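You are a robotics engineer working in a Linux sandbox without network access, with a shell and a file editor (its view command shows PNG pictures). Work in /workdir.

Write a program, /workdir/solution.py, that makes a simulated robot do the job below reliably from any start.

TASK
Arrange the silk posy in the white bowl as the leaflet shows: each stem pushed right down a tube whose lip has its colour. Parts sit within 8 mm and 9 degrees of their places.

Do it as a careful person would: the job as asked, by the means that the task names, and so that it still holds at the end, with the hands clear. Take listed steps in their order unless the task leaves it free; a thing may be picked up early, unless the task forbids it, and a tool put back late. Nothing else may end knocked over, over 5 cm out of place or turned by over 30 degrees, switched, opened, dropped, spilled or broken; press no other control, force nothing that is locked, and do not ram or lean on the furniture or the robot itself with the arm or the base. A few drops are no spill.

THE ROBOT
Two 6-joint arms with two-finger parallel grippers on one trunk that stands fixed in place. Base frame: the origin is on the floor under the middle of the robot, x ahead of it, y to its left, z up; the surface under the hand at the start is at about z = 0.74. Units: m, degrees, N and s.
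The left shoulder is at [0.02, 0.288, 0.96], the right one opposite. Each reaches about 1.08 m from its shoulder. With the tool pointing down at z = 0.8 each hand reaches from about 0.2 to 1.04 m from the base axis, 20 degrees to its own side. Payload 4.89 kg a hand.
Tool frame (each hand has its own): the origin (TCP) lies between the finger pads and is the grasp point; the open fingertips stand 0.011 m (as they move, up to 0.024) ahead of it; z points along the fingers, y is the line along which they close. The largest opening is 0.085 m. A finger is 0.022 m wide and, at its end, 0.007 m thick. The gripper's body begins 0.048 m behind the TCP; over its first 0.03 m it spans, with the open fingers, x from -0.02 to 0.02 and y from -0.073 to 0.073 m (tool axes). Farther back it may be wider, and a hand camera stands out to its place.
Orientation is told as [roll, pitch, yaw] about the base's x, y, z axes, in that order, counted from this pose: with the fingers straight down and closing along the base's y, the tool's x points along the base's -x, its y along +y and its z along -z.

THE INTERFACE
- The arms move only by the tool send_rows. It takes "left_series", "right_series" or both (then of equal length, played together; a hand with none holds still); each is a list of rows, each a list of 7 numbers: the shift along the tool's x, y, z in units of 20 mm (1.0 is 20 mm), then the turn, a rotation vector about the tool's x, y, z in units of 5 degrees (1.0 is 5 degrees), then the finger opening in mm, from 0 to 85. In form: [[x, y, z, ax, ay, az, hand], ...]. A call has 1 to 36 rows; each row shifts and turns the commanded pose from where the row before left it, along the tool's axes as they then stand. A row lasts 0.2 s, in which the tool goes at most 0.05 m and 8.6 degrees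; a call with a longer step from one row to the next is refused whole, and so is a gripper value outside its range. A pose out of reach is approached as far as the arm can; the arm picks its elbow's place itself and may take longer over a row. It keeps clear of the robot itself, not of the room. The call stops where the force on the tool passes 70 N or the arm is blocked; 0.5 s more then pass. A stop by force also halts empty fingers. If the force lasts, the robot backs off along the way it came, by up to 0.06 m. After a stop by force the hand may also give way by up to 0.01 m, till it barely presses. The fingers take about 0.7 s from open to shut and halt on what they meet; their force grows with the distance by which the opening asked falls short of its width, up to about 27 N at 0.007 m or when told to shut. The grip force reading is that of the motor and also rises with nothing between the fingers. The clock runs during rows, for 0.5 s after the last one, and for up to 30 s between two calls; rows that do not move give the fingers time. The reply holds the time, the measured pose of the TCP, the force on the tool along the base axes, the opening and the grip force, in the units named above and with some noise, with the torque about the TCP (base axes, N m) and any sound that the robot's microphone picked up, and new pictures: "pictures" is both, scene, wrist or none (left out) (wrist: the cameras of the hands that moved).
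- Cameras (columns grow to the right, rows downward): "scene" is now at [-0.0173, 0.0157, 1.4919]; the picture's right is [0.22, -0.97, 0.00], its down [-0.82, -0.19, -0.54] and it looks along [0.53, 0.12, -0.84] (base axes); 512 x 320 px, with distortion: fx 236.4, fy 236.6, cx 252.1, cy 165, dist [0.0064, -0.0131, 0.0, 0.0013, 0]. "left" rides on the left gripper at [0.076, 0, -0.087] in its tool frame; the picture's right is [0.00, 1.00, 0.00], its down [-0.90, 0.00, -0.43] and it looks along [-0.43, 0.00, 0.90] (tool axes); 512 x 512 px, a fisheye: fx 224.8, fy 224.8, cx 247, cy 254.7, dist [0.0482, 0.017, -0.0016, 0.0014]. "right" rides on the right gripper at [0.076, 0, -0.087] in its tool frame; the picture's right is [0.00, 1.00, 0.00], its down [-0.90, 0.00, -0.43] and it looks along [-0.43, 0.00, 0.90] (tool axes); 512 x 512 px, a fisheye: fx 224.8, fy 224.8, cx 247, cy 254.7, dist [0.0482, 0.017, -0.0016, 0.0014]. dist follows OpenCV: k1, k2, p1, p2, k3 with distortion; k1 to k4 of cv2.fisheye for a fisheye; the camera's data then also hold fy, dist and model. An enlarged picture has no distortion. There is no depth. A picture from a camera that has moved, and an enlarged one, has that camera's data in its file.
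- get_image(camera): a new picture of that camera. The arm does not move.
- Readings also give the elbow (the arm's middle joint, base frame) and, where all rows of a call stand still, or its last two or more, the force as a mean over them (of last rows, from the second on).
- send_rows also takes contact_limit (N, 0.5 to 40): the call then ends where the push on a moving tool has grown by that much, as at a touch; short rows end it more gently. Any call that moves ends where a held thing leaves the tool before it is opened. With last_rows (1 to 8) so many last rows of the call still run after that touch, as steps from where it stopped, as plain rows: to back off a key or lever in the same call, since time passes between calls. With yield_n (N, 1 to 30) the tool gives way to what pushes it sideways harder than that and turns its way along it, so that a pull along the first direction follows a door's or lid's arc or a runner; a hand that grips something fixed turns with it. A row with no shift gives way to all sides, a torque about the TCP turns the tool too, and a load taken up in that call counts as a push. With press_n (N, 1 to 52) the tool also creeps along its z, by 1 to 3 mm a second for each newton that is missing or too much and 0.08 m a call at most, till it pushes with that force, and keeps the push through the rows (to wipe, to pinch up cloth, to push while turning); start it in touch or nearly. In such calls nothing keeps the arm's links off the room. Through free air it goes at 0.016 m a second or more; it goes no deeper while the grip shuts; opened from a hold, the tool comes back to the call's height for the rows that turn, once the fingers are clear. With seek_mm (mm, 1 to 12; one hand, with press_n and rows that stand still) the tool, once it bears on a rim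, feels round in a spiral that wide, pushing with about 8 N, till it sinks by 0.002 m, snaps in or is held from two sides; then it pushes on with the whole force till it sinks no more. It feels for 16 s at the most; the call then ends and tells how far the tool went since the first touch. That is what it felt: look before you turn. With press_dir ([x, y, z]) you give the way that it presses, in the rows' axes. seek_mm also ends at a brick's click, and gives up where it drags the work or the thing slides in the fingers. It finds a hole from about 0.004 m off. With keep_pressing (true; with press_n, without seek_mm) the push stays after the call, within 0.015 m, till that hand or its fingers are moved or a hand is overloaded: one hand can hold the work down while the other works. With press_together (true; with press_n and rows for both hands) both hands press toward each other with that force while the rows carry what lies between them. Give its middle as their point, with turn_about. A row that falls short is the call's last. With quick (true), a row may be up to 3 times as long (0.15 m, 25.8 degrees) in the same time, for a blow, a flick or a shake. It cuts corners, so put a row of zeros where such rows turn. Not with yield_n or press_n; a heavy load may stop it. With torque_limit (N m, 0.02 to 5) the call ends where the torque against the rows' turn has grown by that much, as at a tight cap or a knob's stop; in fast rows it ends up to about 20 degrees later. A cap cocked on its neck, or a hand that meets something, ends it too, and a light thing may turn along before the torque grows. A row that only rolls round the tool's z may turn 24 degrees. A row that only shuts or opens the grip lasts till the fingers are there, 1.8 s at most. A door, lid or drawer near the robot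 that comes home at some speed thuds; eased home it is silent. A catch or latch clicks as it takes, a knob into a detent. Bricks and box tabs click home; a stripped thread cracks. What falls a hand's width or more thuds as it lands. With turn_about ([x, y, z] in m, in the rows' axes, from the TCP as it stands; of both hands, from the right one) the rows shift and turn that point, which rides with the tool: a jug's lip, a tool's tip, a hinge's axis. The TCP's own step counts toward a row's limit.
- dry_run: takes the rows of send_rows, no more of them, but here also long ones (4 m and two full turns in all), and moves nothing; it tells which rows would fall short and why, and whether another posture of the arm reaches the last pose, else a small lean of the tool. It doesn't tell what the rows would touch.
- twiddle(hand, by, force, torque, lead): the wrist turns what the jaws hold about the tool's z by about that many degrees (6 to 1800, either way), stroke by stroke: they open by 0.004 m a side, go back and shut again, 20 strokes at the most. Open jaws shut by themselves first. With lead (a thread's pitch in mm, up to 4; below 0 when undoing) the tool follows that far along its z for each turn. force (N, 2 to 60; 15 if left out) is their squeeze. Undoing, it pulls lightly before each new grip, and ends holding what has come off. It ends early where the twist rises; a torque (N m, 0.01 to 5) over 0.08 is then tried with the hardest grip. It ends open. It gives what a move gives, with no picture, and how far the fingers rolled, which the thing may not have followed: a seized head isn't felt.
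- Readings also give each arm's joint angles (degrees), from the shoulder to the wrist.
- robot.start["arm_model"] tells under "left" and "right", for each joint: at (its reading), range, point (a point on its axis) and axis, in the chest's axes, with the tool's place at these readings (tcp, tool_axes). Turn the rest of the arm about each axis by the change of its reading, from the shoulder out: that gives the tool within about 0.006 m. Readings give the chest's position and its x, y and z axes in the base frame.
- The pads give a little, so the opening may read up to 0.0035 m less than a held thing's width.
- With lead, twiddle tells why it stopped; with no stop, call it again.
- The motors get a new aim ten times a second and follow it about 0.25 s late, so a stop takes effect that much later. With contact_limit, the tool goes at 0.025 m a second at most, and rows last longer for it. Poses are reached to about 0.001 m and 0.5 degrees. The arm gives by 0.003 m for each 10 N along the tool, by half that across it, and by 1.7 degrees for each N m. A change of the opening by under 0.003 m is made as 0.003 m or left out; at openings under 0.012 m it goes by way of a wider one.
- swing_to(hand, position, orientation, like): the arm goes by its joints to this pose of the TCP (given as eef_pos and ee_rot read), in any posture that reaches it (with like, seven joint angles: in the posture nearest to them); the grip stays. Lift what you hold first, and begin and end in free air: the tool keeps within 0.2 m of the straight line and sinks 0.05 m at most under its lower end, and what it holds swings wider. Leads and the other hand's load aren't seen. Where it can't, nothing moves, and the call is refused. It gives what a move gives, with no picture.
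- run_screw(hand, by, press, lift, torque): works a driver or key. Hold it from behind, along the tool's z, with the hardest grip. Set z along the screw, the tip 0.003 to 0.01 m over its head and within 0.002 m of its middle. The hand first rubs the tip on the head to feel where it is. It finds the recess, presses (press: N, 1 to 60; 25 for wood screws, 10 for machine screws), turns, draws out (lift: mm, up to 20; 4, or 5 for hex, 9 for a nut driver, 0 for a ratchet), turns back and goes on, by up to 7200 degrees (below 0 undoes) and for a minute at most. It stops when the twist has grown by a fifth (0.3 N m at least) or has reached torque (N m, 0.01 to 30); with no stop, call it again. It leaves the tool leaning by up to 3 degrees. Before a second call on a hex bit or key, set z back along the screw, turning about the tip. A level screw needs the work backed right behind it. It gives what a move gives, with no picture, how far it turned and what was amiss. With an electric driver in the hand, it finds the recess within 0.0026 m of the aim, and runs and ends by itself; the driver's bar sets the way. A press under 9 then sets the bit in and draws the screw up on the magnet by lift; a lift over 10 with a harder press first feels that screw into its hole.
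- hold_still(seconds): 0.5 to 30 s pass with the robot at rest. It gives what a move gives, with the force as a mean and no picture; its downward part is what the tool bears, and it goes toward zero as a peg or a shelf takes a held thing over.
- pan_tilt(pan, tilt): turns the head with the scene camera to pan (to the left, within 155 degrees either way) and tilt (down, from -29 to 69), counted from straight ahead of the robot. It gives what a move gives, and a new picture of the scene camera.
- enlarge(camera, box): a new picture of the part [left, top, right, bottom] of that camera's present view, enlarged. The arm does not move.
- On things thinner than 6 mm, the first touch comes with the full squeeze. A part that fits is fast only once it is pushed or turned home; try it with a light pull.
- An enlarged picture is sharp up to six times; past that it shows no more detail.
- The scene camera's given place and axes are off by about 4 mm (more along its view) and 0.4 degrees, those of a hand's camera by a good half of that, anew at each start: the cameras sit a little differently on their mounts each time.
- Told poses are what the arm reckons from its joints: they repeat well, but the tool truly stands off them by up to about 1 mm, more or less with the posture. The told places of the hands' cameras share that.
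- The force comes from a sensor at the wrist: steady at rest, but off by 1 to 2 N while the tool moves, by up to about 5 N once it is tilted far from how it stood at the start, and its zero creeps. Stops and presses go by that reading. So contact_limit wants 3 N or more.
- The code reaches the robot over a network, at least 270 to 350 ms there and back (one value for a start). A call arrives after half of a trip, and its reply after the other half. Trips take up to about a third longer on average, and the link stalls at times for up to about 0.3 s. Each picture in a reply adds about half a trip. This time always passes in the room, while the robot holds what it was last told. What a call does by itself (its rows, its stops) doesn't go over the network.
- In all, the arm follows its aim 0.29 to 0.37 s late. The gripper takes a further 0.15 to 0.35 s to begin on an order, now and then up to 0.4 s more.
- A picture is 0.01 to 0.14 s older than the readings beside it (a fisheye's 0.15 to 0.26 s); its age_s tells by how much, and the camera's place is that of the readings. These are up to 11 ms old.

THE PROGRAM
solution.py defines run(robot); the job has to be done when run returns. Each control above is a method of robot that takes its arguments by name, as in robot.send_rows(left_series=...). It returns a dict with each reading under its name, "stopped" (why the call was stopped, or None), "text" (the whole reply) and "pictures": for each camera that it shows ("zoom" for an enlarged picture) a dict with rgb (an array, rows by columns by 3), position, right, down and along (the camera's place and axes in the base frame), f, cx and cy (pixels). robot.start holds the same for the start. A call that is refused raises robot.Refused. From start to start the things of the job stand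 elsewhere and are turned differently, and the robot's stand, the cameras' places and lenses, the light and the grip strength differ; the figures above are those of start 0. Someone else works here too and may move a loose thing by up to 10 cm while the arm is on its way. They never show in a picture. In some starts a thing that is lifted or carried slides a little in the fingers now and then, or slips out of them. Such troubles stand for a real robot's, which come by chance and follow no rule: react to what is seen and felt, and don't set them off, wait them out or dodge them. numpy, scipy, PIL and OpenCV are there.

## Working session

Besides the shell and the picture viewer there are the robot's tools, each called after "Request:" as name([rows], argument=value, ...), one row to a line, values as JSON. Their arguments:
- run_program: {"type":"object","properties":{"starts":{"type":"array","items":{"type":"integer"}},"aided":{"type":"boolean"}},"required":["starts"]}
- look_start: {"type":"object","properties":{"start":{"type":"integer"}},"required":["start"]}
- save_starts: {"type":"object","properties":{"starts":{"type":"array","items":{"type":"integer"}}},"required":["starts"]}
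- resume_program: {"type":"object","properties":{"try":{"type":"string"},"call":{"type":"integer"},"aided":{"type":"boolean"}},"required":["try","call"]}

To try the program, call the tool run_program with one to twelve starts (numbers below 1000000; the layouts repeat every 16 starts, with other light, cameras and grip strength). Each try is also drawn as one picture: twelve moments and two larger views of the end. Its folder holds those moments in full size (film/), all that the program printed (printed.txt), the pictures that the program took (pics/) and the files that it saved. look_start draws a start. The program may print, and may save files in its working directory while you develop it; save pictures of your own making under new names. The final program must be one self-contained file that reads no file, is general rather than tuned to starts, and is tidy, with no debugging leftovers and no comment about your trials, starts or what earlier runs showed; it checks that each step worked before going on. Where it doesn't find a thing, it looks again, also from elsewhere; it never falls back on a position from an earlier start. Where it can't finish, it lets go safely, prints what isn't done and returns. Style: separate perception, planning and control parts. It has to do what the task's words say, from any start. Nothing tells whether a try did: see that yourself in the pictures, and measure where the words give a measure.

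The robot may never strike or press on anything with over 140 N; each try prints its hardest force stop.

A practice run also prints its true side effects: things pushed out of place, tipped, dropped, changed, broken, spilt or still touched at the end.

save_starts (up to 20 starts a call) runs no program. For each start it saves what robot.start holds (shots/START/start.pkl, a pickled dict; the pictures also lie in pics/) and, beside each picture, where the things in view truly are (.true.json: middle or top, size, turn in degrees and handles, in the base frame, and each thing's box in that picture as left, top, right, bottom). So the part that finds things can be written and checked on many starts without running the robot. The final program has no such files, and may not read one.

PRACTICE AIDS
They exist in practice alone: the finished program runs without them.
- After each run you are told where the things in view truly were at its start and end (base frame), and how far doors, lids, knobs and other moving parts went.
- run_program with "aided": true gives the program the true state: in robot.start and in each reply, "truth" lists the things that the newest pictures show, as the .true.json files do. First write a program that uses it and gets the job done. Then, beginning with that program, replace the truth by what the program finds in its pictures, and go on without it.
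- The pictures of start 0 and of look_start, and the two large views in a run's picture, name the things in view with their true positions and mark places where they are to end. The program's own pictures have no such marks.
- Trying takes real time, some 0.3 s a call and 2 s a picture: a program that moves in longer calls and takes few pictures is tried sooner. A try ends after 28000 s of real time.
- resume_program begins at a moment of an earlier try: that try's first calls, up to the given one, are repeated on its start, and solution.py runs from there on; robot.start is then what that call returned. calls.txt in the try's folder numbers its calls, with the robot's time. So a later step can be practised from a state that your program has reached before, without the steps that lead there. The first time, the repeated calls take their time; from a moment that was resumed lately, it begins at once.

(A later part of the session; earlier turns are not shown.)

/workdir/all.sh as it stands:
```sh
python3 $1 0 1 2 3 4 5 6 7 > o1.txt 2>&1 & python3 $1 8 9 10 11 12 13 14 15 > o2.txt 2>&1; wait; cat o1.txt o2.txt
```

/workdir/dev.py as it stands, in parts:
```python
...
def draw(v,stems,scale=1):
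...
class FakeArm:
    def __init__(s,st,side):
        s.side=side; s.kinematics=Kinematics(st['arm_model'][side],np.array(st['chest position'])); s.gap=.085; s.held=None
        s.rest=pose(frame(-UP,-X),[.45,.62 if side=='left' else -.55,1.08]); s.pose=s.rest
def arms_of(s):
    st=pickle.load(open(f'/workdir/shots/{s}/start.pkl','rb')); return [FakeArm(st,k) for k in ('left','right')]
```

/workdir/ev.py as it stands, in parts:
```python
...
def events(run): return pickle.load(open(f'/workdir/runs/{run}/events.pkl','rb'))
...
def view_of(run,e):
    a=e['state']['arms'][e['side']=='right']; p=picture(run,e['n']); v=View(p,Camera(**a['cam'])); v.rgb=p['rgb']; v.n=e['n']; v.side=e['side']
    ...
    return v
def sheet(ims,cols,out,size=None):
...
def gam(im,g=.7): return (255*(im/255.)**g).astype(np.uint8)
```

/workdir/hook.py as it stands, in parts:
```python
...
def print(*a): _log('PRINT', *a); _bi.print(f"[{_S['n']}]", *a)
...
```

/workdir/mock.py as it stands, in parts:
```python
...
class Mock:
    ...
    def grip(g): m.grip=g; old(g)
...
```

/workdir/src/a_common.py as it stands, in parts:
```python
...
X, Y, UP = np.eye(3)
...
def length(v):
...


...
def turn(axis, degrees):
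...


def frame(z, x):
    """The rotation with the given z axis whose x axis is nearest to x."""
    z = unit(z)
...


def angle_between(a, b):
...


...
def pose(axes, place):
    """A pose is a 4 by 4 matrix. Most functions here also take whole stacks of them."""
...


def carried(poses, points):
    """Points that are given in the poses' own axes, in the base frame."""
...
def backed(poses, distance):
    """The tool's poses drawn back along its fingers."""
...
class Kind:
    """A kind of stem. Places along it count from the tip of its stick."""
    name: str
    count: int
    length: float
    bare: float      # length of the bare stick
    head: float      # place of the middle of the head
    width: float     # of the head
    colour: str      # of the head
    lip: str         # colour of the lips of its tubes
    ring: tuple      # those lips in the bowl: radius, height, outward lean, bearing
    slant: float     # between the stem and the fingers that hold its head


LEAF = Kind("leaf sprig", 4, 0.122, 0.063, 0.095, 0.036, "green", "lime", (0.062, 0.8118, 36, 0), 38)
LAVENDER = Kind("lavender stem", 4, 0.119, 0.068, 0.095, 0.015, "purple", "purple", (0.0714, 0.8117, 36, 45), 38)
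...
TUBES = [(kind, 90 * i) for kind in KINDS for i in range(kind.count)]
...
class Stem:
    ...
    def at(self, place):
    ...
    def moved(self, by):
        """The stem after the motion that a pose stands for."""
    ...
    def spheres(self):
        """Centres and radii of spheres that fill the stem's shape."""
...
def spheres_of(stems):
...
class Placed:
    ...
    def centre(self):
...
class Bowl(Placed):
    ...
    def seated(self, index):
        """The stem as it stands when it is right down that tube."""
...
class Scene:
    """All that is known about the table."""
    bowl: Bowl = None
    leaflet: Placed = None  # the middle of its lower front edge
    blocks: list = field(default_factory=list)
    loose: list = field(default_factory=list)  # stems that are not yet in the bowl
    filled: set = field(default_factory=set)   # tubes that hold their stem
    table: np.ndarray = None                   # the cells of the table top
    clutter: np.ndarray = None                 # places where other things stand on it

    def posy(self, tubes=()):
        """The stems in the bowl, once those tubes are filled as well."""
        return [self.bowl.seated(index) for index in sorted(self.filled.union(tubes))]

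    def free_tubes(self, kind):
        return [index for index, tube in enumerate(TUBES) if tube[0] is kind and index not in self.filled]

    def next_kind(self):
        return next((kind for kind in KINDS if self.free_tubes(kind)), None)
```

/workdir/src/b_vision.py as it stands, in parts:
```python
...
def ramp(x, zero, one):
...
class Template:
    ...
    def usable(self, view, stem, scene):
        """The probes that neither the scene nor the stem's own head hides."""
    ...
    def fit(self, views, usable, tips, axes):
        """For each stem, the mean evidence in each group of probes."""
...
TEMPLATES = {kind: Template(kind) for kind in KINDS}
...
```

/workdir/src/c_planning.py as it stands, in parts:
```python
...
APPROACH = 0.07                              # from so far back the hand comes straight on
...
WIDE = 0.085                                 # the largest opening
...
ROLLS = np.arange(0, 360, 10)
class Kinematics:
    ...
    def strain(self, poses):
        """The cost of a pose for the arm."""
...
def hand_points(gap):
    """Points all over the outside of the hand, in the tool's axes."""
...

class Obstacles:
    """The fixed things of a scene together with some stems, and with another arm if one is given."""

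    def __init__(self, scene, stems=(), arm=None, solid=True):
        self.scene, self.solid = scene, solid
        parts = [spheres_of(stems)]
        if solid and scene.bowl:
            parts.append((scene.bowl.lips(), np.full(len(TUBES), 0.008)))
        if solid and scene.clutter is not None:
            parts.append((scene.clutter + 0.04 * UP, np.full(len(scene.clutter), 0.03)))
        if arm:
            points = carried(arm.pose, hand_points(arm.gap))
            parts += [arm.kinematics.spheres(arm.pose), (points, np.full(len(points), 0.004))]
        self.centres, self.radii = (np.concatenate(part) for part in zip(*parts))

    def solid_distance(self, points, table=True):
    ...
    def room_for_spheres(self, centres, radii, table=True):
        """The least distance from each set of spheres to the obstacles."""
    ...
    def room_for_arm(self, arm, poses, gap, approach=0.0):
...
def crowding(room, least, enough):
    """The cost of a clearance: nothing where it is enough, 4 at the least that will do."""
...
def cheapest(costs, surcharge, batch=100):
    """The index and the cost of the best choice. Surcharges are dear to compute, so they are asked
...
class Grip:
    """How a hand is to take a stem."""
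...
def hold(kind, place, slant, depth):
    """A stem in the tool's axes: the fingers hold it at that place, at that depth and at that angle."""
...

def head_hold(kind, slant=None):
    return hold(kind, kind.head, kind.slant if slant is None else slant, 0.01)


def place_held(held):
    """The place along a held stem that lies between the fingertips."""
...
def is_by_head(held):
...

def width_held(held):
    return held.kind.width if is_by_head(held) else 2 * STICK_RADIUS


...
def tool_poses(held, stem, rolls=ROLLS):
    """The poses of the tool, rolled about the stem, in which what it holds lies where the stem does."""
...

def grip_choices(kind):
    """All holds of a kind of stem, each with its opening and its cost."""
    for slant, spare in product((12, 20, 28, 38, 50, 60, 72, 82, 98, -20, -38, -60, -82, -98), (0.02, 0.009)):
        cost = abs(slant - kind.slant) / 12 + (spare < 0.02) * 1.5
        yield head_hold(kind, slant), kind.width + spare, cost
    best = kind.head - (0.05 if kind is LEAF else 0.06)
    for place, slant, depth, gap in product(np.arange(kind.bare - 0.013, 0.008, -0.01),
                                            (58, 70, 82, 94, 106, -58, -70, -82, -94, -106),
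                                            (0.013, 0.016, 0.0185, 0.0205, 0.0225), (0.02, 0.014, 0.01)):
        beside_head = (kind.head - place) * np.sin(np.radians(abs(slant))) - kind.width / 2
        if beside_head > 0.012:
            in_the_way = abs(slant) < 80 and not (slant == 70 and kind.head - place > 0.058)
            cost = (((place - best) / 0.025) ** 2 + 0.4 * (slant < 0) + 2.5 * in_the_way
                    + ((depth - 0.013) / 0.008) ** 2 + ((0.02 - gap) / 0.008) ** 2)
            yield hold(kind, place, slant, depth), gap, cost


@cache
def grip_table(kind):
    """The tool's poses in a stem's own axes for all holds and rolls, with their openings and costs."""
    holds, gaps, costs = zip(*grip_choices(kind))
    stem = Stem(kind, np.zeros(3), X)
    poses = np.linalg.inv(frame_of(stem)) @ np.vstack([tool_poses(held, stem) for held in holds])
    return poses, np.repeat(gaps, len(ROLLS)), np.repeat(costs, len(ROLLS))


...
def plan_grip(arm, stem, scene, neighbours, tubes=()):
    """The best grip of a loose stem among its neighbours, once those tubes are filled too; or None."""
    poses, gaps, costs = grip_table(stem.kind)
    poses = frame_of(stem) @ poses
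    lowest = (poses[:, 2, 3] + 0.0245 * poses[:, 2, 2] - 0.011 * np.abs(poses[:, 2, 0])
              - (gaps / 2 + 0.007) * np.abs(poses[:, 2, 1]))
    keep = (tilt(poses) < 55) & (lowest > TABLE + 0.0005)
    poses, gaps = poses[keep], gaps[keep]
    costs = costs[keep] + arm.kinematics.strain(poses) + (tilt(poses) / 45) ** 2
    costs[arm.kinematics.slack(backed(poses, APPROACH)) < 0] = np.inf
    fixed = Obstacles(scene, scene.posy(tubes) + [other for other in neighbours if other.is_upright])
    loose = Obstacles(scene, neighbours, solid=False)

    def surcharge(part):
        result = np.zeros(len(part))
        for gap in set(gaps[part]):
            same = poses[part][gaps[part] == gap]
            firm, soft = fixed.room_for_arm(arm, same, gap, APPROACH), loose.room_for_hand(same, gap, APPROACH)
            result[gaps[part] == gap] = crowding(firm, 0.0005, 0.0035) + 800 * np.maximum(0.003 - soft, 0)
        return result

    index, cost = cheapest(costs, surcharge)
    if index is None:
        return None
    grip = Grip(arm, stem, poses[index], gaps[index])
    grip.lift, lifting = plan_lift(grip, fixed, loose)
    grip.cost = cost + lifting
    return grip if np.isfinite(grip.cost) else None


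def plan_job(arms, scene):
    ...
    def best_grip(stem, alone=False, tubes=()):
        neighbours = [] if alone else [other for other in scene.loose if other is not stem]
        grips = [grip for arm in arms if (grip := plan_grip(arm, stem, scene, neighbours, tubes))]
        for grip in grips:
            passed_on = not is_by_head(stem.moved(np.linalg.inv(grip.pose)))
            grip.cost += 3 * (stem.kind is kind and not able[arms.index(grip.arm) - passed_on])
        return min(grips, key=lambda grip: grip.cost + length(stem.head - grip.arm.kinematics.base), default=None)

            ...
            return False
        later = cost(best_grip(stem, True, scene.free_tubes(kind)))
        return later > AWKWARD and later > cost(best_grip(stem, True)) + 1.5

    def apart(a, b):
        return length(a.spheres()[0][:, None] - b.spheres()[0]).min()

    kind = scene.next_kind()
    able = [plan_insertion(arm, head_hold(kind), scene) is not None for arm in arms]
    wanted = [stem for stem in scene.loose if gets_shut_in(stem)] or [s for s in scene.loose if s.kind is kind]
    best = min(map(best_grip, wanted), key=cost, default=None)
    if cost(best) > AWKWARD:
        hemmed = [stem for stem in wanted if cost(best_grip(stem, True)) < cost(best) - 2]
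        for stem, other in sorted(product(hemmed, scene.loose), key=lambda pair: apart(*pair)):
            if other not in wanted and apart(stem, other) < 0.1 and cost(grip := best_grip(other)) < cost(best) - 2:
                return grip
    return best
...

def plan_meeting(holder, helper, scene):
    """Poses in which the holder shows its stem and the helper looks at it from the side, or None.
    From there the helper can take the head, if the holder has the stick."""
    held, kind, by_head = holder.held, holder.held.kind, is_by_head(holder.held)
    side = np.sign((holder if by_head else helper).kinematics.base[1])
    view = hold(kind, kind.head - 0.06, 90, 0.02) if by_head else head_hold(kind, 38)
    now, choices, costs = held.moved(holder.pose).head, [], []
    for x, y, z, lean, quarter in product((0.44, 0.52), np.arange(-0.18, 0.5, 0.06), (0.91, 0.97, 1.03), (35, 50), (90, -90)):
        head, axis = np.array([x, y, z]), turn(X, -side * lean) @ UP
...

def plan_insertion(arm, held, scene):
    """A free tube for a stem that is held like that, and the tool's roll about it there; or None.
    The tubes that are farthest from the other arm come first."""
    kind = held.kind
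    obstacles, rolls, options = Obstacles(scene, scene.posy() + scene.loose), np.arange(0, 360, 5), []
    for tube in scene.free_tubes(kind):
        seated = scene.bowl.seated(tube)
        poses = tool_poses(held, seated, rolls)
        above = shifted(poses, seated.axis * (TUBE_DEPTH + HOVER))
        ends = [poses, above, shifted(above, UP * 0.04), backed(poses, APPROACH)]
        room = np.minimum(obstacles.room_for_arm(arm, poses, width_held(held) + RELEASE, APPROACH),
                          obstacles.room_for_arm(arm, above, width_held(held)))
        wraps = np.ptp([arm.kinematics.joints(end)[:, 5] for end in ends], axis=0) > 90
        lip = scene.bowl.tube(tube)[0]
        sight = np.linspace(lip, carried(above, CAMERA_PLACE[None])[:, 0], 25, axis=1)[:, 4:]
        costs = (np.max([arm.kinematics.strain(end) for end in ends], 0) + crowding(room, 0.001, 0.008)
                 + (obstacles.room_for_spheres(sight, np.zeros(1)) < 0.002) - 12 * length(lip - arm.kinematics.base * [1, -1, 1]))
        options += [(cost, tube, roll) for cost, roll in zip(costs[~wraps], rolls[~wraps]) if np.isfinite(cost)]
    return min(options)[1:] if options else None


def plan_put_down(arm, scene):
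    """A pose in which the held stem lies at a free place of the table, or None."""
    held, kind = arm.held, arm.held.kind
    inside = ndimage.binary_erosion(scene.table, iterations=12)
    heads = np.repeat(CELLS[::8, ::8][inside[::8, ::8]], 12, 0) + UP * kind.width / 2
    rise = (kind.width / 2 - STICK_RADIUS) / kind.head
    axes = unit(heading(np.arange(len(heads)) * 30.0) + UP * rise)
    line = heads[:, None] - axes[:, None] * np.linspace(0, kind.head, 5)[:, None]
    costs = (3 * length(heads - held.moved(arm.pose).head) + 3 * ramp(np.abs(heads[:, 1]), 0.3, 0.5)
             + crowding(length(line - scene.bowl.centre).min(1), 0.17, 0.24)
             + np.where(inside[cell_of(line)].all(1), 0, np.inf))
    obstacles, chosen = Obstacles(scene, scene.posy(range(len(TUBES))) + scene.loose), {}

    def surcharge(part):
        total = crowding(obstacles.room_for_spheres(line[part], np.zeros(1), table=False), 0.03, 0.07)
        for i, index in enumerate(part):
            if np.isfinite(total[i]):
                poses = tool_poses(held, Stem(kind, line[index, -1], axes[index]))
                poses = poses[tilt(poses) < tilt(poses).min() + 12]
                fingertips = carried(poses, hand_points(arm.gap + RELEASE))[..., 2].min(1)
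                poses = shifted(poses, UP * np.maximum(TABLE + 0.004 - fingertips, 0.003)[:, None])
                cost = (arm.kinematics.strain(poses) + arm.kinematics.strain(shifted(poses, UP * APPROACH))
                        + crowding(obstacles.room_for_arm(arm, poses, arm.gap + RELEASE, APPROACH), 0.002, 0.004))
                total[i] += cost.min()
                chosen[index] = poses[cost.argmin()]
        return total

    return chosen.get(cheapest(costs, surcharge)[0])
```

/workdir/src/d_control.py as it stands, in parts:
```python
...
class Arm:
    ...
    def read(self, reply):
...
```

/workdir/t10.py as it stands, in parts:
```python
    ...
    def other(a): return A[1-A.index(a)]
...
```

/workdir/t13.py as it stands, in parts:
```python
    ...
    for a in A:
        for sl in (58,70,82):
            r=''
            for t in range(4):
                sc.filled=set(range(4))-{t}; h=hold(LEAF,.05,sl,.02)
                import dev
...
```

```bash
cd /workdir && sed -i 's/np.full(len(TUBES), 0.008)/np.full(len(TUBES), 0.007)/' src/c_planning.py && sed -i 's/for sl in (58,70,82)/for sl in (61,64,67)/; s/hold(LEAF,.05,sl,.02)/hold(LEAF,.048,sl,.021)/' t13.py; export OMP_NUM_THREADS=1;  bash all.sh t13.py | sed 's/np.float64//g; s/leaves.*//'; cat t10.py
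```

```text
0 bowl 0.50 0.17 | l61 25 25 25 25 | l64 28 28 28 28 | l67 31 31 31 31 | r61 25 25 25 25 | r64 28 28 28 28 | r67 31 31 31 31  
1 bowl 0.52 0.15 | l61 25 25 26 25 | l64 28 28 28 28 | l67 31 31 31 31 | r61 25 25 25 25 | r64 28 28 28 28 | r67 31 31 31 31  
2 bowl 0.55 0.17 | l61 25 25 27 25 | l64 28 28 28 28 | l67 31 31 31 31 | r61 25 25 25 25 | r64 28 28 28 28 | r67 31 31 31 31  
3 bowl 0.58 0.11 | l61 25 25 25 25 | l64 28 28 28 28 | l67 31 31 31 31 | r61 25 25 30 25 | r64 28 28 33 28 | r67 31 31 34 31  
4 bowl 0.60 0.12 | l61 25 25 25 25 | l64 28 28 28 28 | l67 31 31 31 31 | r61 25 25 25 30 | r64 28 28 28 33 | r67 31 31 31 34  
5 bowl 0.55 0.17 | l61 25 25 27 25 | l64 28 28 28 28 | l67 31 31 31 31 | r61 25 25 25 25 | r64 28 28 28 28 | r67 31 31 31 31  
6 bowl 0.54 0.13 | l61 25 25 25 25 | l64 28 28 28 28 | l67 31 31 31 31 | r61 25 25 25 25 | r64 28 28 28 28 | r67 31 31 31 31  
7 bowl 0.57 0.15 | l61 25 25 26 25 | l64 28 28 28 28 | l67 31 31 31 31 | r61 25 25 25 25 | r64 28 28 28 28 | r67 31 31 31 31  
8 bowl 0.57 0.07 | l61 25 25 30 25 | l64 28 28 31 28 | l67 31 31 32 31 | r61 25 25 25 28 | r64 28 28 28 31 | r67 31 31 31 34  
9 bowl 0.57 0.15 | l61 25 25 -- 25 | l64 28 28 -- 28 | l67 31 31 -- 31 | r61 25 25 25 25 | r64 28 28 28 28 | r67 31 31 31 31  
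10 bowl 0.57 0.14 | l61 25 25 27 25 | l64 28 28 28 28 | l67 31 31 31 31 | r61 25 25 25 25 | r64 28 28 28 28 | r67 31 31 31 31  
11 bowl 0.50 0.17 | l61 25 25 25 25 | l64 28 28 28 28 | l67 31 31 31 31 | r61 25 25 25 25 | r64 28 28 28 28 | r67 31 31 31 31  
12 bowl 0.55 0.08 | l61 25 25 26 25 | l64 28 28 28 28 | l67 31 31 31 31 | r61 25 25 25 25 | r64 28 28 28 28 | r67 31 31 31 31  
13 bowl 0.59 0.11 | l61 25 25 -- 25 | l64 28 28 -- 28 | l67 31 31 -- 31 | r61 25 25 25 25 | r64 28 28 28 28 | r67 31 31 31 31  
14 bowl 0.56 0.10 | l61 25 25 27 25 | l64 28 28 28 28 | l67 31 31 31 31 | r61 25 25 25 25 | r64 28 28 28 28 | r67 31 31 31 31  
15 bowl 0.58 0.22 | l61 25 25 27 25 | l64 28 28 35 28 | l67 31 31 -- 31 | r61 25 25 25 25 | r64 28 28 28 28 | r67 31 31 31 31  
from dev import *
import dev
def desc(g):
    h=g.stem.moved(np.linalg.inv(g.pose)); sl=np.degrees(np.arctan2(-h.axis[0],-h.axis[2])); pl=-h.tip[0]/h.axis[0]; d=h.tip[2]+pl*h.axis[2]
    return f'{"H" if is_by_head(h) else "s"} cost {g.cost:.1f} pl {pl*1000:.0f} sl {sl:.0f} d {d*1000:.1f} gap {g.gap*1000:.0f} tilt {tilt(g.pose):.0f} lift {angle_between(g.lift,UP):.0f}'
def sim(s,verbose=False):
    sc,d=scene_of(s); A=arms_of(s); t0=time.time(); worst=0; tl=[]
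    def other(a): return A[1-A.index(a)]
    def go(a,goal,tag):
        o=other(a); w=plan_way(a,goal,Obstacles(sc,sc.posy()+sc.loose+([o.held.moved(o.pose)] if o.held else []),o))
        if w is None: pickle.dump((a.side,a.pose,a.gap,a.held and (KINDS.index(a.held.kind),a.held.tip,a.held.axis),goal,sc.filled,[(KINDS.index(x.kind),x.tip,x.axis) for x in sc.loose]),open(f'/tmp/way{s}.pkl','wb'))
        if w is None: print(s,'  NO WAY',tag,a.side,a.pose[:3,3].round(2),goal[:3,3].round(2))
        elif verbose and len(w)>1: print('    way',tag,len(w))
        a.pose=goal
    for n in range(22):
        if not sc.next_kind(): break
        t1=time.time(); g=plan_job(A,sc); worst=max(worst,time.time()-t1)
        if g is None: print(s,'  STUCK',sc.next_kind().name,[x.head.round(3) for x in sc.loose if x.kind is sc.next_kind()]); break
        a=g.arm; b=other(a); st=g.stem; aside=st.kind is not sc.next_kind()
        if verbose or aside or g.cost>6: print(s,'aside' if aside else 'take',st.kind.name,st.head.round(3),a.side,desc(g))
        go(b,b.rest,'park'); a.gap=g.gap; go(a,backed(g.pose,APPROACH),'pick')
        a.held=st.moved(np.linalg.inv(g.pose)); sc.loose.remove(st); a.pose=shifted(g.pose,g.lift*LIFT); a.gap=st.kind.width if is_by_head(a.held) else .004
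        if not aside:
            m=plan_meeting(a,b,sc)
            if m is None: print(s,'  NO MEETING',desc(g)); aside=True
            else:
                go(a,m[0],'meet'); b.gap=WIDE; go(b,m[1],'view')
                if verbose: print('    meet',a.held.moved(a.pose).head.round(2),tilt(m).round())
                if not is_by_head(a.held):
                    t=plan_take(b,a,sc)
                    if t is None: print(s,'  NO TAKE',desc(g)); aside=True
                    else:
                        b.gap=t.gap; go(b,backed(t.pose,APPROACH),'take'); b.pose=t.pose; b.held=t.stem.moved(np.linalg.inv(t.pose)); b.gap=st.kind.width; a.held=None; a.pose=backed(a.pose,.09); a.gap=WIDE; a,b=b,a
                go(b,b.rest,'park2')
        if not aside:
            p=plan_insertion(a,a.held,sc)
            if p is None: print(s,'  NO INSERT',a.side,sc.free_tubes(st.kind),desc(g)); aside=True
            else:
                se=sc.bowl.seated(p[0]); P=tool_poses(a.held,se,np.array([p[1]]))[0]; go(a,shifted(P,se.axis*(TUBE_DEPTH+HOVER)+UP*.04),'insert'); tl.append(int(tilt(P)))
                if verbose: print('    insert',a.side,p,tilt(P).round(),Obstacles(sc,sc.posy()+sc.loose).room_for_hand(P,st.kind.width+RELEASE,APPROACH).round(4),a.kinematics.slack(P).round())
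                a.pose=backed(P,APPROACH); a.held=None; sc.filled.add(p[0])
        if aside:
            t1=time.time(); P=plan_put_down(a,sc); worst=max(worst,time.time()-t1)
            if P is None: print(s,'  NO PUT DOWN'); break
            go(a,shifted(P,UP*APPROACH),'down'); x=a.held.moved(P); print(s,'   put at',x.head.round(3),x.tip.round(3),tilt(P).round()); x.tip[2]=TABLE+STICK_RADIUS; sc.loose.append(x); a.held=None; a.pose=backed(P,APPROACH)
    print(s,'filled',len(sc.filled),'time',round(time.time()-t0),'worst',round(worst,1),'tilts',*tl)
if __name__=='__main__':
    for s in map(int,sys.argv[1:]): sim(s,len(sys.argv)==2)
```

```bash
cd /workdir && cp -r src src_v1 && python3 - <<'EOF'
def sub(s,a,b,n=1):
    assert s.count(a)>=1,a
    return s.replace(a,b)
s=open('src/a_common.py').read()
s=sub(s,"    slant: float     # between the stem and the fingers that hold its head","    slant: float     # between the stem and the fingers that put it in")
s=sub(s,'(0.062, 0.8118, 36, 0), 38)','(0.062, 0.8118, 36, 0), 64)')
s=sub(s,"""    clutter: np.ndarray = None                 # places where other things stand on it
""","""    clutter: np.ndarray = None                 # places where other things stand on it
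    failures: list = field(default_factory=list)  # poses of grips that have led to nothing
""")
open('src/a_common.py','w').write(s)

s=open('src/c_planning.py').read()
s=sub(s,'''class Obstacles:
    """The fixed things of a scene together with some stems, and with another arm if one is given."""

    def __init__(self, scene, stems=(), arm=None, solid=True):
        self.scene, self.solid = scene, solid
        parts = [spheres_of(stems)]
''','''def body_of(arm, tool):
    """Spheres that fill an arm and its hand, with the tool at that pose."""
    points = carried(tool, hand_points(arm.gap))
    return [arm.kinematics.spheres(tool), (points, np.full(len(points), 0.004))]


def parked_mate(arm):
    return body_of(arm.mate, arm.mate.rest)


class Obstacles:
    """The fixed things of a scene, together with some stems and the body of the other arm."""

    def __init__(self, scene, stems=(), body=(), solid=True):
        self.scene, self.solid = scene, solid
        parts = [spheres_of(stems), *body]
''')
s=sub(s,'''        if arm:
            points = carried(arm.pose, hand_points(arm.gap))
            parts += [arm.kinematics.spheres(arm.pose), (points, np.full(len(points), 0.004))]
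''','')
s=sub(s,'''def head_hold(kind, slant=None):
    return hold(kind, kind.head, kind.slant if slant is None else slant, 0.01)
''','''def head_hold(kind, slant):
    return hold(kind, kind.head, slant, 0.01)


def setting_hold(kind, depth=0.021):
    """The hold for putting a stem in. A flower is held by its head, which leaves room for its
    neighbours. The blades of a leaf sprig give no firm hold, so that is held by its stick."""
    return hold(kind, 0.048, kind.slant, depth) if kind is LEAF else head_hold(kind, kind.slant)
''')
s=sub(s,'''def width_held(held):''','''def is_ready(held):
    """Whether a stem can be put in as it is held."""
    if held.kind is LEAF:
        return 0.044 < place_held(held) < LEAF.bare and angle_between(held.axis, setting_hold(LEAF).axis) < 15
    return is_by_head(held)


def width_held(held):''')
old=s[s.index("def grip_choices"):s.index("@cache\ndef grip_table")]
new='''def grip_choices(kind):
    """All holds of a kind of stem, each with its opening and its cost."""
    for slant, spare in product((12, 20, 28, 38, 50, 60, 72, 82, 98, -20, -38, -60, -82, -98), (0.02, 0.009)):
        cost = abs(slant - kind.slant) / 12 + 1.5 * (spare < 0.02) + 3.5 * (kind is LEAF)
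        yield head_hold(kind, slant), kind.width + spare, cost
    for depth, gap in product((0.013, 0.016, 0.0185, 0.0205, 0.0225), (0.02, 0.014, 0.01)):
        cost = ((depth - 0.013) / 0.008) ** 2 + ((0.02 - gap) / 0.008) ** 2
        if kind is LEAF and depth > 0.018:
            yield setting_hold(kind, depth), gap, cost - 0.4
        for place, slant in product(np.arange(kind.bare - 0.013, 0.008, -0.01), (58, 70, 82, 94, 106, -58, -70, -82, -94, -106)):
            if (kind.head - place) * np.sin(np.radians(abs(slant))) > kind.width / 2 + 0.012:
                in_the_way = abs(slant) < 80 and not (slant == 70 and kind.head - place > 0.058)
                handy = ((place - kind.head + 0.06) / 0.025) ** 2 + 0.4 * (slant < 0) + 2.5 * in_the_way
                yield hold(kind, place, slant, depth), gap, cost + (3 + 0.3 * handy if kind is LEAF else handy)


'''
s=s.replace(old,new)
s=sub(s,'''    fixed = Obstacles(scene, scene.posy(tubes) + [other for other in neighbours if other.is_upright])
''','''    for failure in scene.failures:
        alike = ramp(length((poses - failure)[:, :3, 3]), 0.03, 0) * ramp(length((poses - failure)[:, :3, :3]).max(1), 0.7, 0)
        costs += 1.5 * alike
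    fixed = Obstacles(scene, scene.posy(tubes) + [other for other in neighbours if other.is_upright], parked_mate(arm))
''')
s=sub(s,'''            passed_on = not is_by_head(stem.moved(np.linalg.inv(grip.pose)))
            grip.cost += 3 * (stem.kind is kind and not able[arms.index(grip.arm) - passed_on])
''','''            keeps_it = kind is LEAF or is_ready(stem.moved(np.linalg.inv(grip.pose)))
            grip.cost += 3 * (stem.kind is kind and (grip.arm if keeps_it else grip.arm.mate) not in able)
''')
s=sub(s,"    able = [plan_insertion(arm, head_hold(kind), scene) is not None for arm in arms]","    able = [arm for arm in arms if plan_insertion(arm, setting_hold(kind), scene)]")
old=s[s.index("def plan_meeting"):s.index("def plan_insertion")]
new='''def plan_meeting(holder, scene):
    """Poses in which the holder shows its stem and the other hand looks at it from the side, or None.
    From there that hand can take the head, if the stem is to be handed over."""
    helper, held, kind = holder.mate, holder.held, holder.held.kind
    side = np.sign((holder if is_by_head(held) else helper).kinematics.base[1])
    view = hold(kind, kind.head - 0.06, 90, 0.02) if is_by_head(held) else head_hold(kind, 38)
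    now, choices, costs = held.moved(holder.pose).head, [], []
    for x, y, z, lean, quarter in product((0.44, 0.52), np.arange(-0.18, 0.5, 0.06), (0.91, 0.97, 1.03), (35, 50), (90, -90)):
        head, axis = np.array([x, y, z]), turn(X, -side * lean) @ UP
        stem = Stem(kind, head - axis * kind.head, axis)
        poses = [tool_poses(held, stem), backed(tool_poses(view, stem, ROLLS + quarter), 0.09)]
        if not is_ready(held):
            poses += [backed(poses[0], 0.09), tool_poses(setting_hold(kind), stem, ROLLS + quarter)]
        choices.append(np.stack(poses, 1))
        over_bowl = ramp(length(stem.at(0.06)[:2] - scene.bowl.centre[:2]), 0.24, 0.12)
        far = ramp(max(length(head - arm.kinematics.base) for arm in (holder, helper)), 0.85, 1.05)
        costs.append(np.full(len(ROLLS), 2 * length(head - now) + 5 * z - 3 * x + 3 * over_bowl + 2 * far))
    choices, costs, arms = np.vstack(choices), np.concatenate(costs), [holder, helper] * 2
    for arm, poses in zip(arms, np.swapaxes(choices, 0, 1)):
        costs += arm.kinematics.strain(poses) * 2 / choices.shape[1]
    obstacles = Obstacles(scene, scene.posy() + scene.loose, parked_mate(holder)[:0])
    centres, radii = held.spheres()

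    def between_arms(choice):
        """The room that the helper has beside the holder's links, and the holder beside the parked helper."""
        links = Obstacles(scene, body=[holder.kinematics.spheres(pose) for pose in choice[::2]], solid=False)
        return min(links.room_for_arm(helper, choice[1::2], WIDE).min(),
                   Obstacles(scene, body=body_of(holder, choice[0]), solid=False).room_for_arm(helper, choice[1], WIDE),
                   parked.room_for_arm(holder, choice[0], holder.gap))

    def surcharge(part):
        rooms = [obstacles.room_for_arm(arm, poses, WIDE) for arm, poses in zip(arms, np.swapaxes(choices[part], 0, 1))]
        rooms.append(obstacles.room_for_spheres(carried(choices[part, 0], centres), radii))
        return crowding(np.min(rooms, 0), 0.015, 0.04) + crowding(np.array([*map(between_arms, choices[part])]), 0.008, 0.025)

    parked = Obstacles(scene, body=parked_mate(holder), solid=False)
    index, _ = cheapest(costs, surcharge, 20)
    return None if index is None else choices[index, :2]


def plan_take(giver, scene):
    """The other hand's grip on the head of the stem that the giver holds by the stick, or None."""
    taker, stem = giver.mate, giver.held.moved(giver.pose)
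    kind, gap = stem.kind, stem.kind.width + 0.022
    poses = tool_poses(setting_hold(kind), stem)
    costs = (taker.kinematics.strain(poses) + taker.kinematics.strain(backed(poses, APPROACH))
             + (angle_between(poses[:, :3, 1], taker.pose[:3, 1]) / 30) ** 2)
    obstacles = Obstacles(scene, scene.posy() + scene.loose, body_of(giver, giver.pose))

    def surcharge(part):
        rooms = [obstacles.room_for_arm(taker, poses[part], opening, APPROACH) for opening in (gap, kind.width)]
        return crowding(np.min(rooms, 0), 0.001, 0.006)

    index, _ = cheapest(costs, surcharge)
    return None if index is None else Grip(taker, stem, poses[index], gap)


'''.replace(", parked_mate(holder)[:0]","")
s=s.replace(old,new)
s=sub(s,"obstacles, rolls, options = Obstacles(scene, scene.posy() + scene.loose), np.arange(0, 360, 5), []","obstacles, rolls, options = Obstacles(scene, scene.posy() + scene.loose, parked_mate(arm)), np.arange(0, 360, 5), []")
s=sub(s,"length(lip - arm.kinematics.base * [1, -1, 1])","length(lip - arm.mate.kinematics.base)")
s=sub(s,"Obstacles(scene, scene.posy(range(len(TUBES))) + scene.loose), {}","Obstacles(scene, scene.posy(range(len(TUBES))) + scene.loose, parked_mate(arm)), {}")
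open('src/c_planning.py','w').write(s)

s=open('dev.py').read()
s=sub(s,"s.rest=pose(frame(-UP,-X),[.45,.62 if side=='left' else -.55,1.08])","s.rest=pose(frame(-UP,-X),[.42,.62 if side=='left' else -.5,1.08])")
s=sub(s,"return [FakeArm(st,k) for k in ('left','right')]","A=[FakeArm(st,k) for k in ('left','right')]; A[0].mate,A[1].mate=A[1],A[0]; return A")
open('dev.py','w').write(s)
s=open('t10.py').read()
s=sub(s,"if o.held else []),o))","if o.held else []),body_of(o,o.pose)))")
s=sub(s,"aside=st.kind is not sc.next_kind()","aside=st.kind is not sc.next_kind() or (st.kind is LEAF and not is_ready(st.moved(np.linalg.inv(g.pose))))")
s=sub(s,"plan_meeting(a,b,sc)","plan_meeting(a,sc)"); s=sub(s,"plan_take(b,a,sc)","plan_take(a,sc)"); s=sub(s,"if not is_by_head(a.held):","if not is_ready(a.held):"); s=sub(s,"range(22)","range(26)")
open('t10.py','w').write(s)
EOF
export OMP_NUM_THREADS=1; time bash all.sh t10.py
```

```text
0 aside leaf sprig [ 0.547 -0.232  0.789] right s cost 3.6 pl 10 sl -82 d 13.0 gap 20 tilt 12 lift 0
0    put at [ 0.672 -0.24   0.77 ] [ 0.719 -0.159  0.754] 1.0
0 filled 17 time 37 worst 2.6 tilts 28 28 28 28 2 2 20 2 4 4 13 4 13 14 13 14 11
1 aside pink rose [0.607 0.004 0.76 ] left s cost 2.1 pl 80 sl 82 d 16.0 gap 10 tilt 0 lift 0
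1    put at [ 0.672 -0.176  0.763] [ 0.672 -0.306  0.745] 0.0
1 filled 17 time 38 worst 3.3 tilts 28 28 28 28 2 2 2 17 4 4 4 11 14 13 14 13 11
2 filled 17 time 76 worst 6.1 tilts 28 28 28 28 2 2 2 2 4 4 11 4 14 13 19 14 11
3 aside leaf sprig [ 0.337 -0.175  0.753] right s cost 5.5 pl 50 sl 82 d 22.5 gap 20 tilt 3 lift 0
3    put at [ 0.64  -0.24   0.761] [ 0.687 -0.321  0.746] 1.0
3 aside pink rose [0.494 0.259 0.761] left s cost 2.1 pl 50 sl 94 d 20.5 gap 20 tilt 11 lift 0
3    put at [0.704 0.304 0.763] [0.639 0.416 0.745] 12.0
3 filled 17 time 27 worst 2.3 tilts 28 28 28 28 2 2 2 23 4 4 4 13 13 14 14 13 12
4 aside leaf sprig [0.376 0.297 0.757] left H cost 5.4 pl 95 sl 82 d 10.0 gap 56 tilt 1 lift 0
4    put at [ 0.704 -0.112  0.761] [ 0.751 -0.193  0.746] 1.0
4 filled 17 time 23 worst 1.4 tilts 28 28 28 31 2 2 2 2 4 4 4 4 13 13 13 13 11
5 filled 17 time 29 worst 1.6 tilts 28 28 28 28 2 2 17 2 4 4 4 11 13 14 13 14 11
6 aside leaf sprig [0.296 0.573 0.754] left s cost 4.2 pl 40 sl 82 d 20.5 gap 20 tilt 1 lift 0
6    put at [0.352 0.272 0.761] [0.433 0.319 0.746] 1.0
6 take leaf sprig [ 0.391 -0.038  0.843] right s cost 6.6 pl 50 sl 58 d 13.0 gap 20 tilt 53 lift 5
6 filled 17 time 29 worst 2.0 tilts 28 28 28 22 2 2 6 3 4 4 5 14 14 13 13 14 11
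7 aside pink rose [0.476 0.175 0.758] left s cost 3.6 pl 80 sl 82 d 22.5 gap 14 tilt 30 lift 24
7    put at [0.352 0.272 0.763] [0.352 0.142 0.745] 0.0
7 filled 17 time 52 worst 4.6 tilts 28 28 28 28 2 2 6 2 4 4 5 4 14 13 13 14 11
8 aside leaf sprig [ 0.395 -0.279  0.757] right s cost 4.0 pl 50 sl 82 d 20.5 gap 20 tilt 2 lift 0
8    put at [ 0.736 -0.272  0.761] [ 0.817 -0.225  0.746] 1.0
8 filled 17 time 28 worst 2.0 tilts 28 28 31 28 2 2 2 2 4 4 4 4 13 14 13 14 11
9 filled 17 time 42 worst 4.0 tilts 28 28 28 28 2 2 23 2 4 4 15 4 13 14 13 14 11
10 aside leaf sprig [ 0.505 -0.018  0.759] right H cost 5.7 pl 95 sl 60 d 10.0 gap 56 tilt 20 lift 0
10    put at [ 0.704 -0.24   0.761] [ 0.785 -0.287  0.746] 21.0
10 filled 17 time 70 worst 5.5 tilts 28 28 28 28 2 2 2 12 4 4 4 9 14 13 13 14 11
11 aside cream rose [0.616 0.42  0.765] left s cost 1.8 pl 70 sl 82 d 18.5 gap 20 tilt 4 lift 24
11    put at [ 0.64  -0.176  0.763] [ 0.64  -0.286  0.746] 1.0
11 filled 17 time 61 worst 5.0 tilts 28 28 28 28 2 2 2 23 4 4 4 13 13 14 13 14 11
12 aside leaf sprig [0.605 0.385 0.757] left s cost 3.7 pl 50 sl -82 d 18.5 gap 20 tilt 1 lift 0
12    put at [0.64  0.304 0.761] [0.64  0.398 0.746] 1.0
12 aside leaf sprig [ 0.349 -0.092  0.75 ] right s cost 5.0 pl 40 sl 82 d 22.5 gap 14 tilt 4 lift 0
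12    put at [ 0.416 -0.272  0.761] [ 0.463 -0.353  0.746] 1.0
12   STUCK leaf sprig [array([0.38 , 0.361, 0.757])]
12 filled 3 time 8 worst 1.4 tilts 28 28 28
13 filled 17 time 25 worst 1.5 tilts 28 28 28 28 2 2 2 2 4 4 4 7 14 13 14 13 11
14 aside pink rose [0.352 0.54  0.758] left s cost 0.4 pl 80 sl 82 d 16.0 gap 20 tilt 1 lift 0
14    put at [0.672 0.304 0.763] [0.737 0.416 0.745] 0.0
14 aside cream rose [ 0.539 -0.044  0.761] right s cost 0.7 pl 40 sl 82 d 18.5 gap 20 tilt 0 lift 0
14    put at [ 0.64  -0.208  0.763] [ 0.735 -0.263  0.746] 1.0
14 filled 17 time 28 worst 2.2 tilts 28 28 28 28 2 2 2 15 4 4 4 9 13 14 13 14 11
15 filled 17 time 25 worst 1.4 tilts 28 28 28 35 2 2 15 2 4 4 11 4 14 13 13 14 11
real	5m12.774s
user	9m51.842s
sys	0m1.012s
```

```bash
cd /workdir && cat > q.py <<'EOF'
from ev import *
np.set_printoptions(precision=2,suppress=True)
ims=[]
for run in ('009_start4','009_start5'):
    E=events(run); prev=set()
    for i,e in enumerate(E):
        if e['tag']=='insert' and e['ok']:
            tube=(e['state']['filled']-prev).pop(); prev=set(e['state']['filled']); v=view_of(run,E[i-1]); st=Bowl(**e['state']['bowl']).seated(tube); T=TEMPLATES[st.kind]
            f=T.fit([v],[T.usable(v,st,None)],st.tip[None],st.axis[None])[0]
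            print(run[-1],e['n'],st.kind.name[:4],f)
            if run[-1]=='5' or tube>11: im=draw(v,[st]); cv2.putText(im,f'{run[-1]} {e["n"]}',(5,25),0,.9,(0,255,255),2); ims.append(gam(im))
sheet(ims,7,'/tmp/m.png',250)
EOF
python3 q.py
```

```text
4 80 leaf [0.61 0.36 0.11 0.1  0.73 0.04]
4 161 leaf [0.65 0.38 0.1  0.16 0.83 0.04]
4 245 leaf [0.61 0.38 0.09 0.05 0.84 0.04]
4 428 leaf [0.64 0.37 0.19 0.23 0.71 0.04]
4 498 lave [0.54 0.06 0.09 0.01 0.76 0.04]
4 526 lave [0.47 0.1  0.18 0.01 0.76 0.04]
4 672 lave [0.41 0.06 0.09 0.01 0.76 0.04]
4 727 lave [0.5  0.09 0.09 0.01 0.76 0.04]
4 764 crea [0.59 0.07 0.15 0.05 0.91 0.16]
4 801 crea [0.65 0.1  0.3  0.3  0.83 0.04]
4 839 crea [0.5  0.11 0.12 0.2  0.87 0.04]
4 876 crea [0.6  0.21 0.43 0.49 0.75 0.04]
4 914 pink [0.51 0.39 0.57 0.65 0.91 0.18]
4 1031 pink [0.46 0.37 0.45 0.34 0.89 0.11]
4 1068 pink [0.48 0.4  0.44 0.3  0.86 0.18]
4 1106 pink [0.54 0.44 0.7  0.1  0.91 0.11]
5 78 leaf [0.66 0.35 0.09 0.09 0.73 0.04]
5 131 leaf [0.66 0.25 0.09 0.01 0.71 0.06]
5 260 leaf [0.29 0.29 0.09 0.02 0.1  0.04]
5 334 leaf [0.62 0.38 0.09 0.08 0.76 0.04]
5 366 lave [0.54 0.07 0.09 0.01 0.76 0.04]
5 392 lave [0.51 0.07 0.11 0.01 0.76 0.04]
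5 422 lave [0.55 0.09 0.19 0.01 0.76 0.04]
5 449 lave [0.35 0.07 0.18 0.14 0.69 0.04]
5 488 crea [0.62 0.09 0.32 0.2  0.84 0.04]
5 526 crea [0.52 0.12 0.36 0.34 0.8  0.04]
5 568 crea [0.6  0.12 0.28 0.24 0.91 0.04]
5 632 crea [0.47 0.22 0.25 0.24 0.88 0.04]
5 670 pink [0.48 0.36 0.25 0.16 0.89 0.09]
5 707 pink [0.56 0.3  0.7  0.1  0.91 0.04]
5 744 pink [0.44 0.35 0.53 0.48 0.9  0.11]
5 783 pink [0.55 0.39 0.7  0.1  0.91 0.05]
5 821 red  [0.41 0.2  0.15 0.21 0.68 0.33]
```

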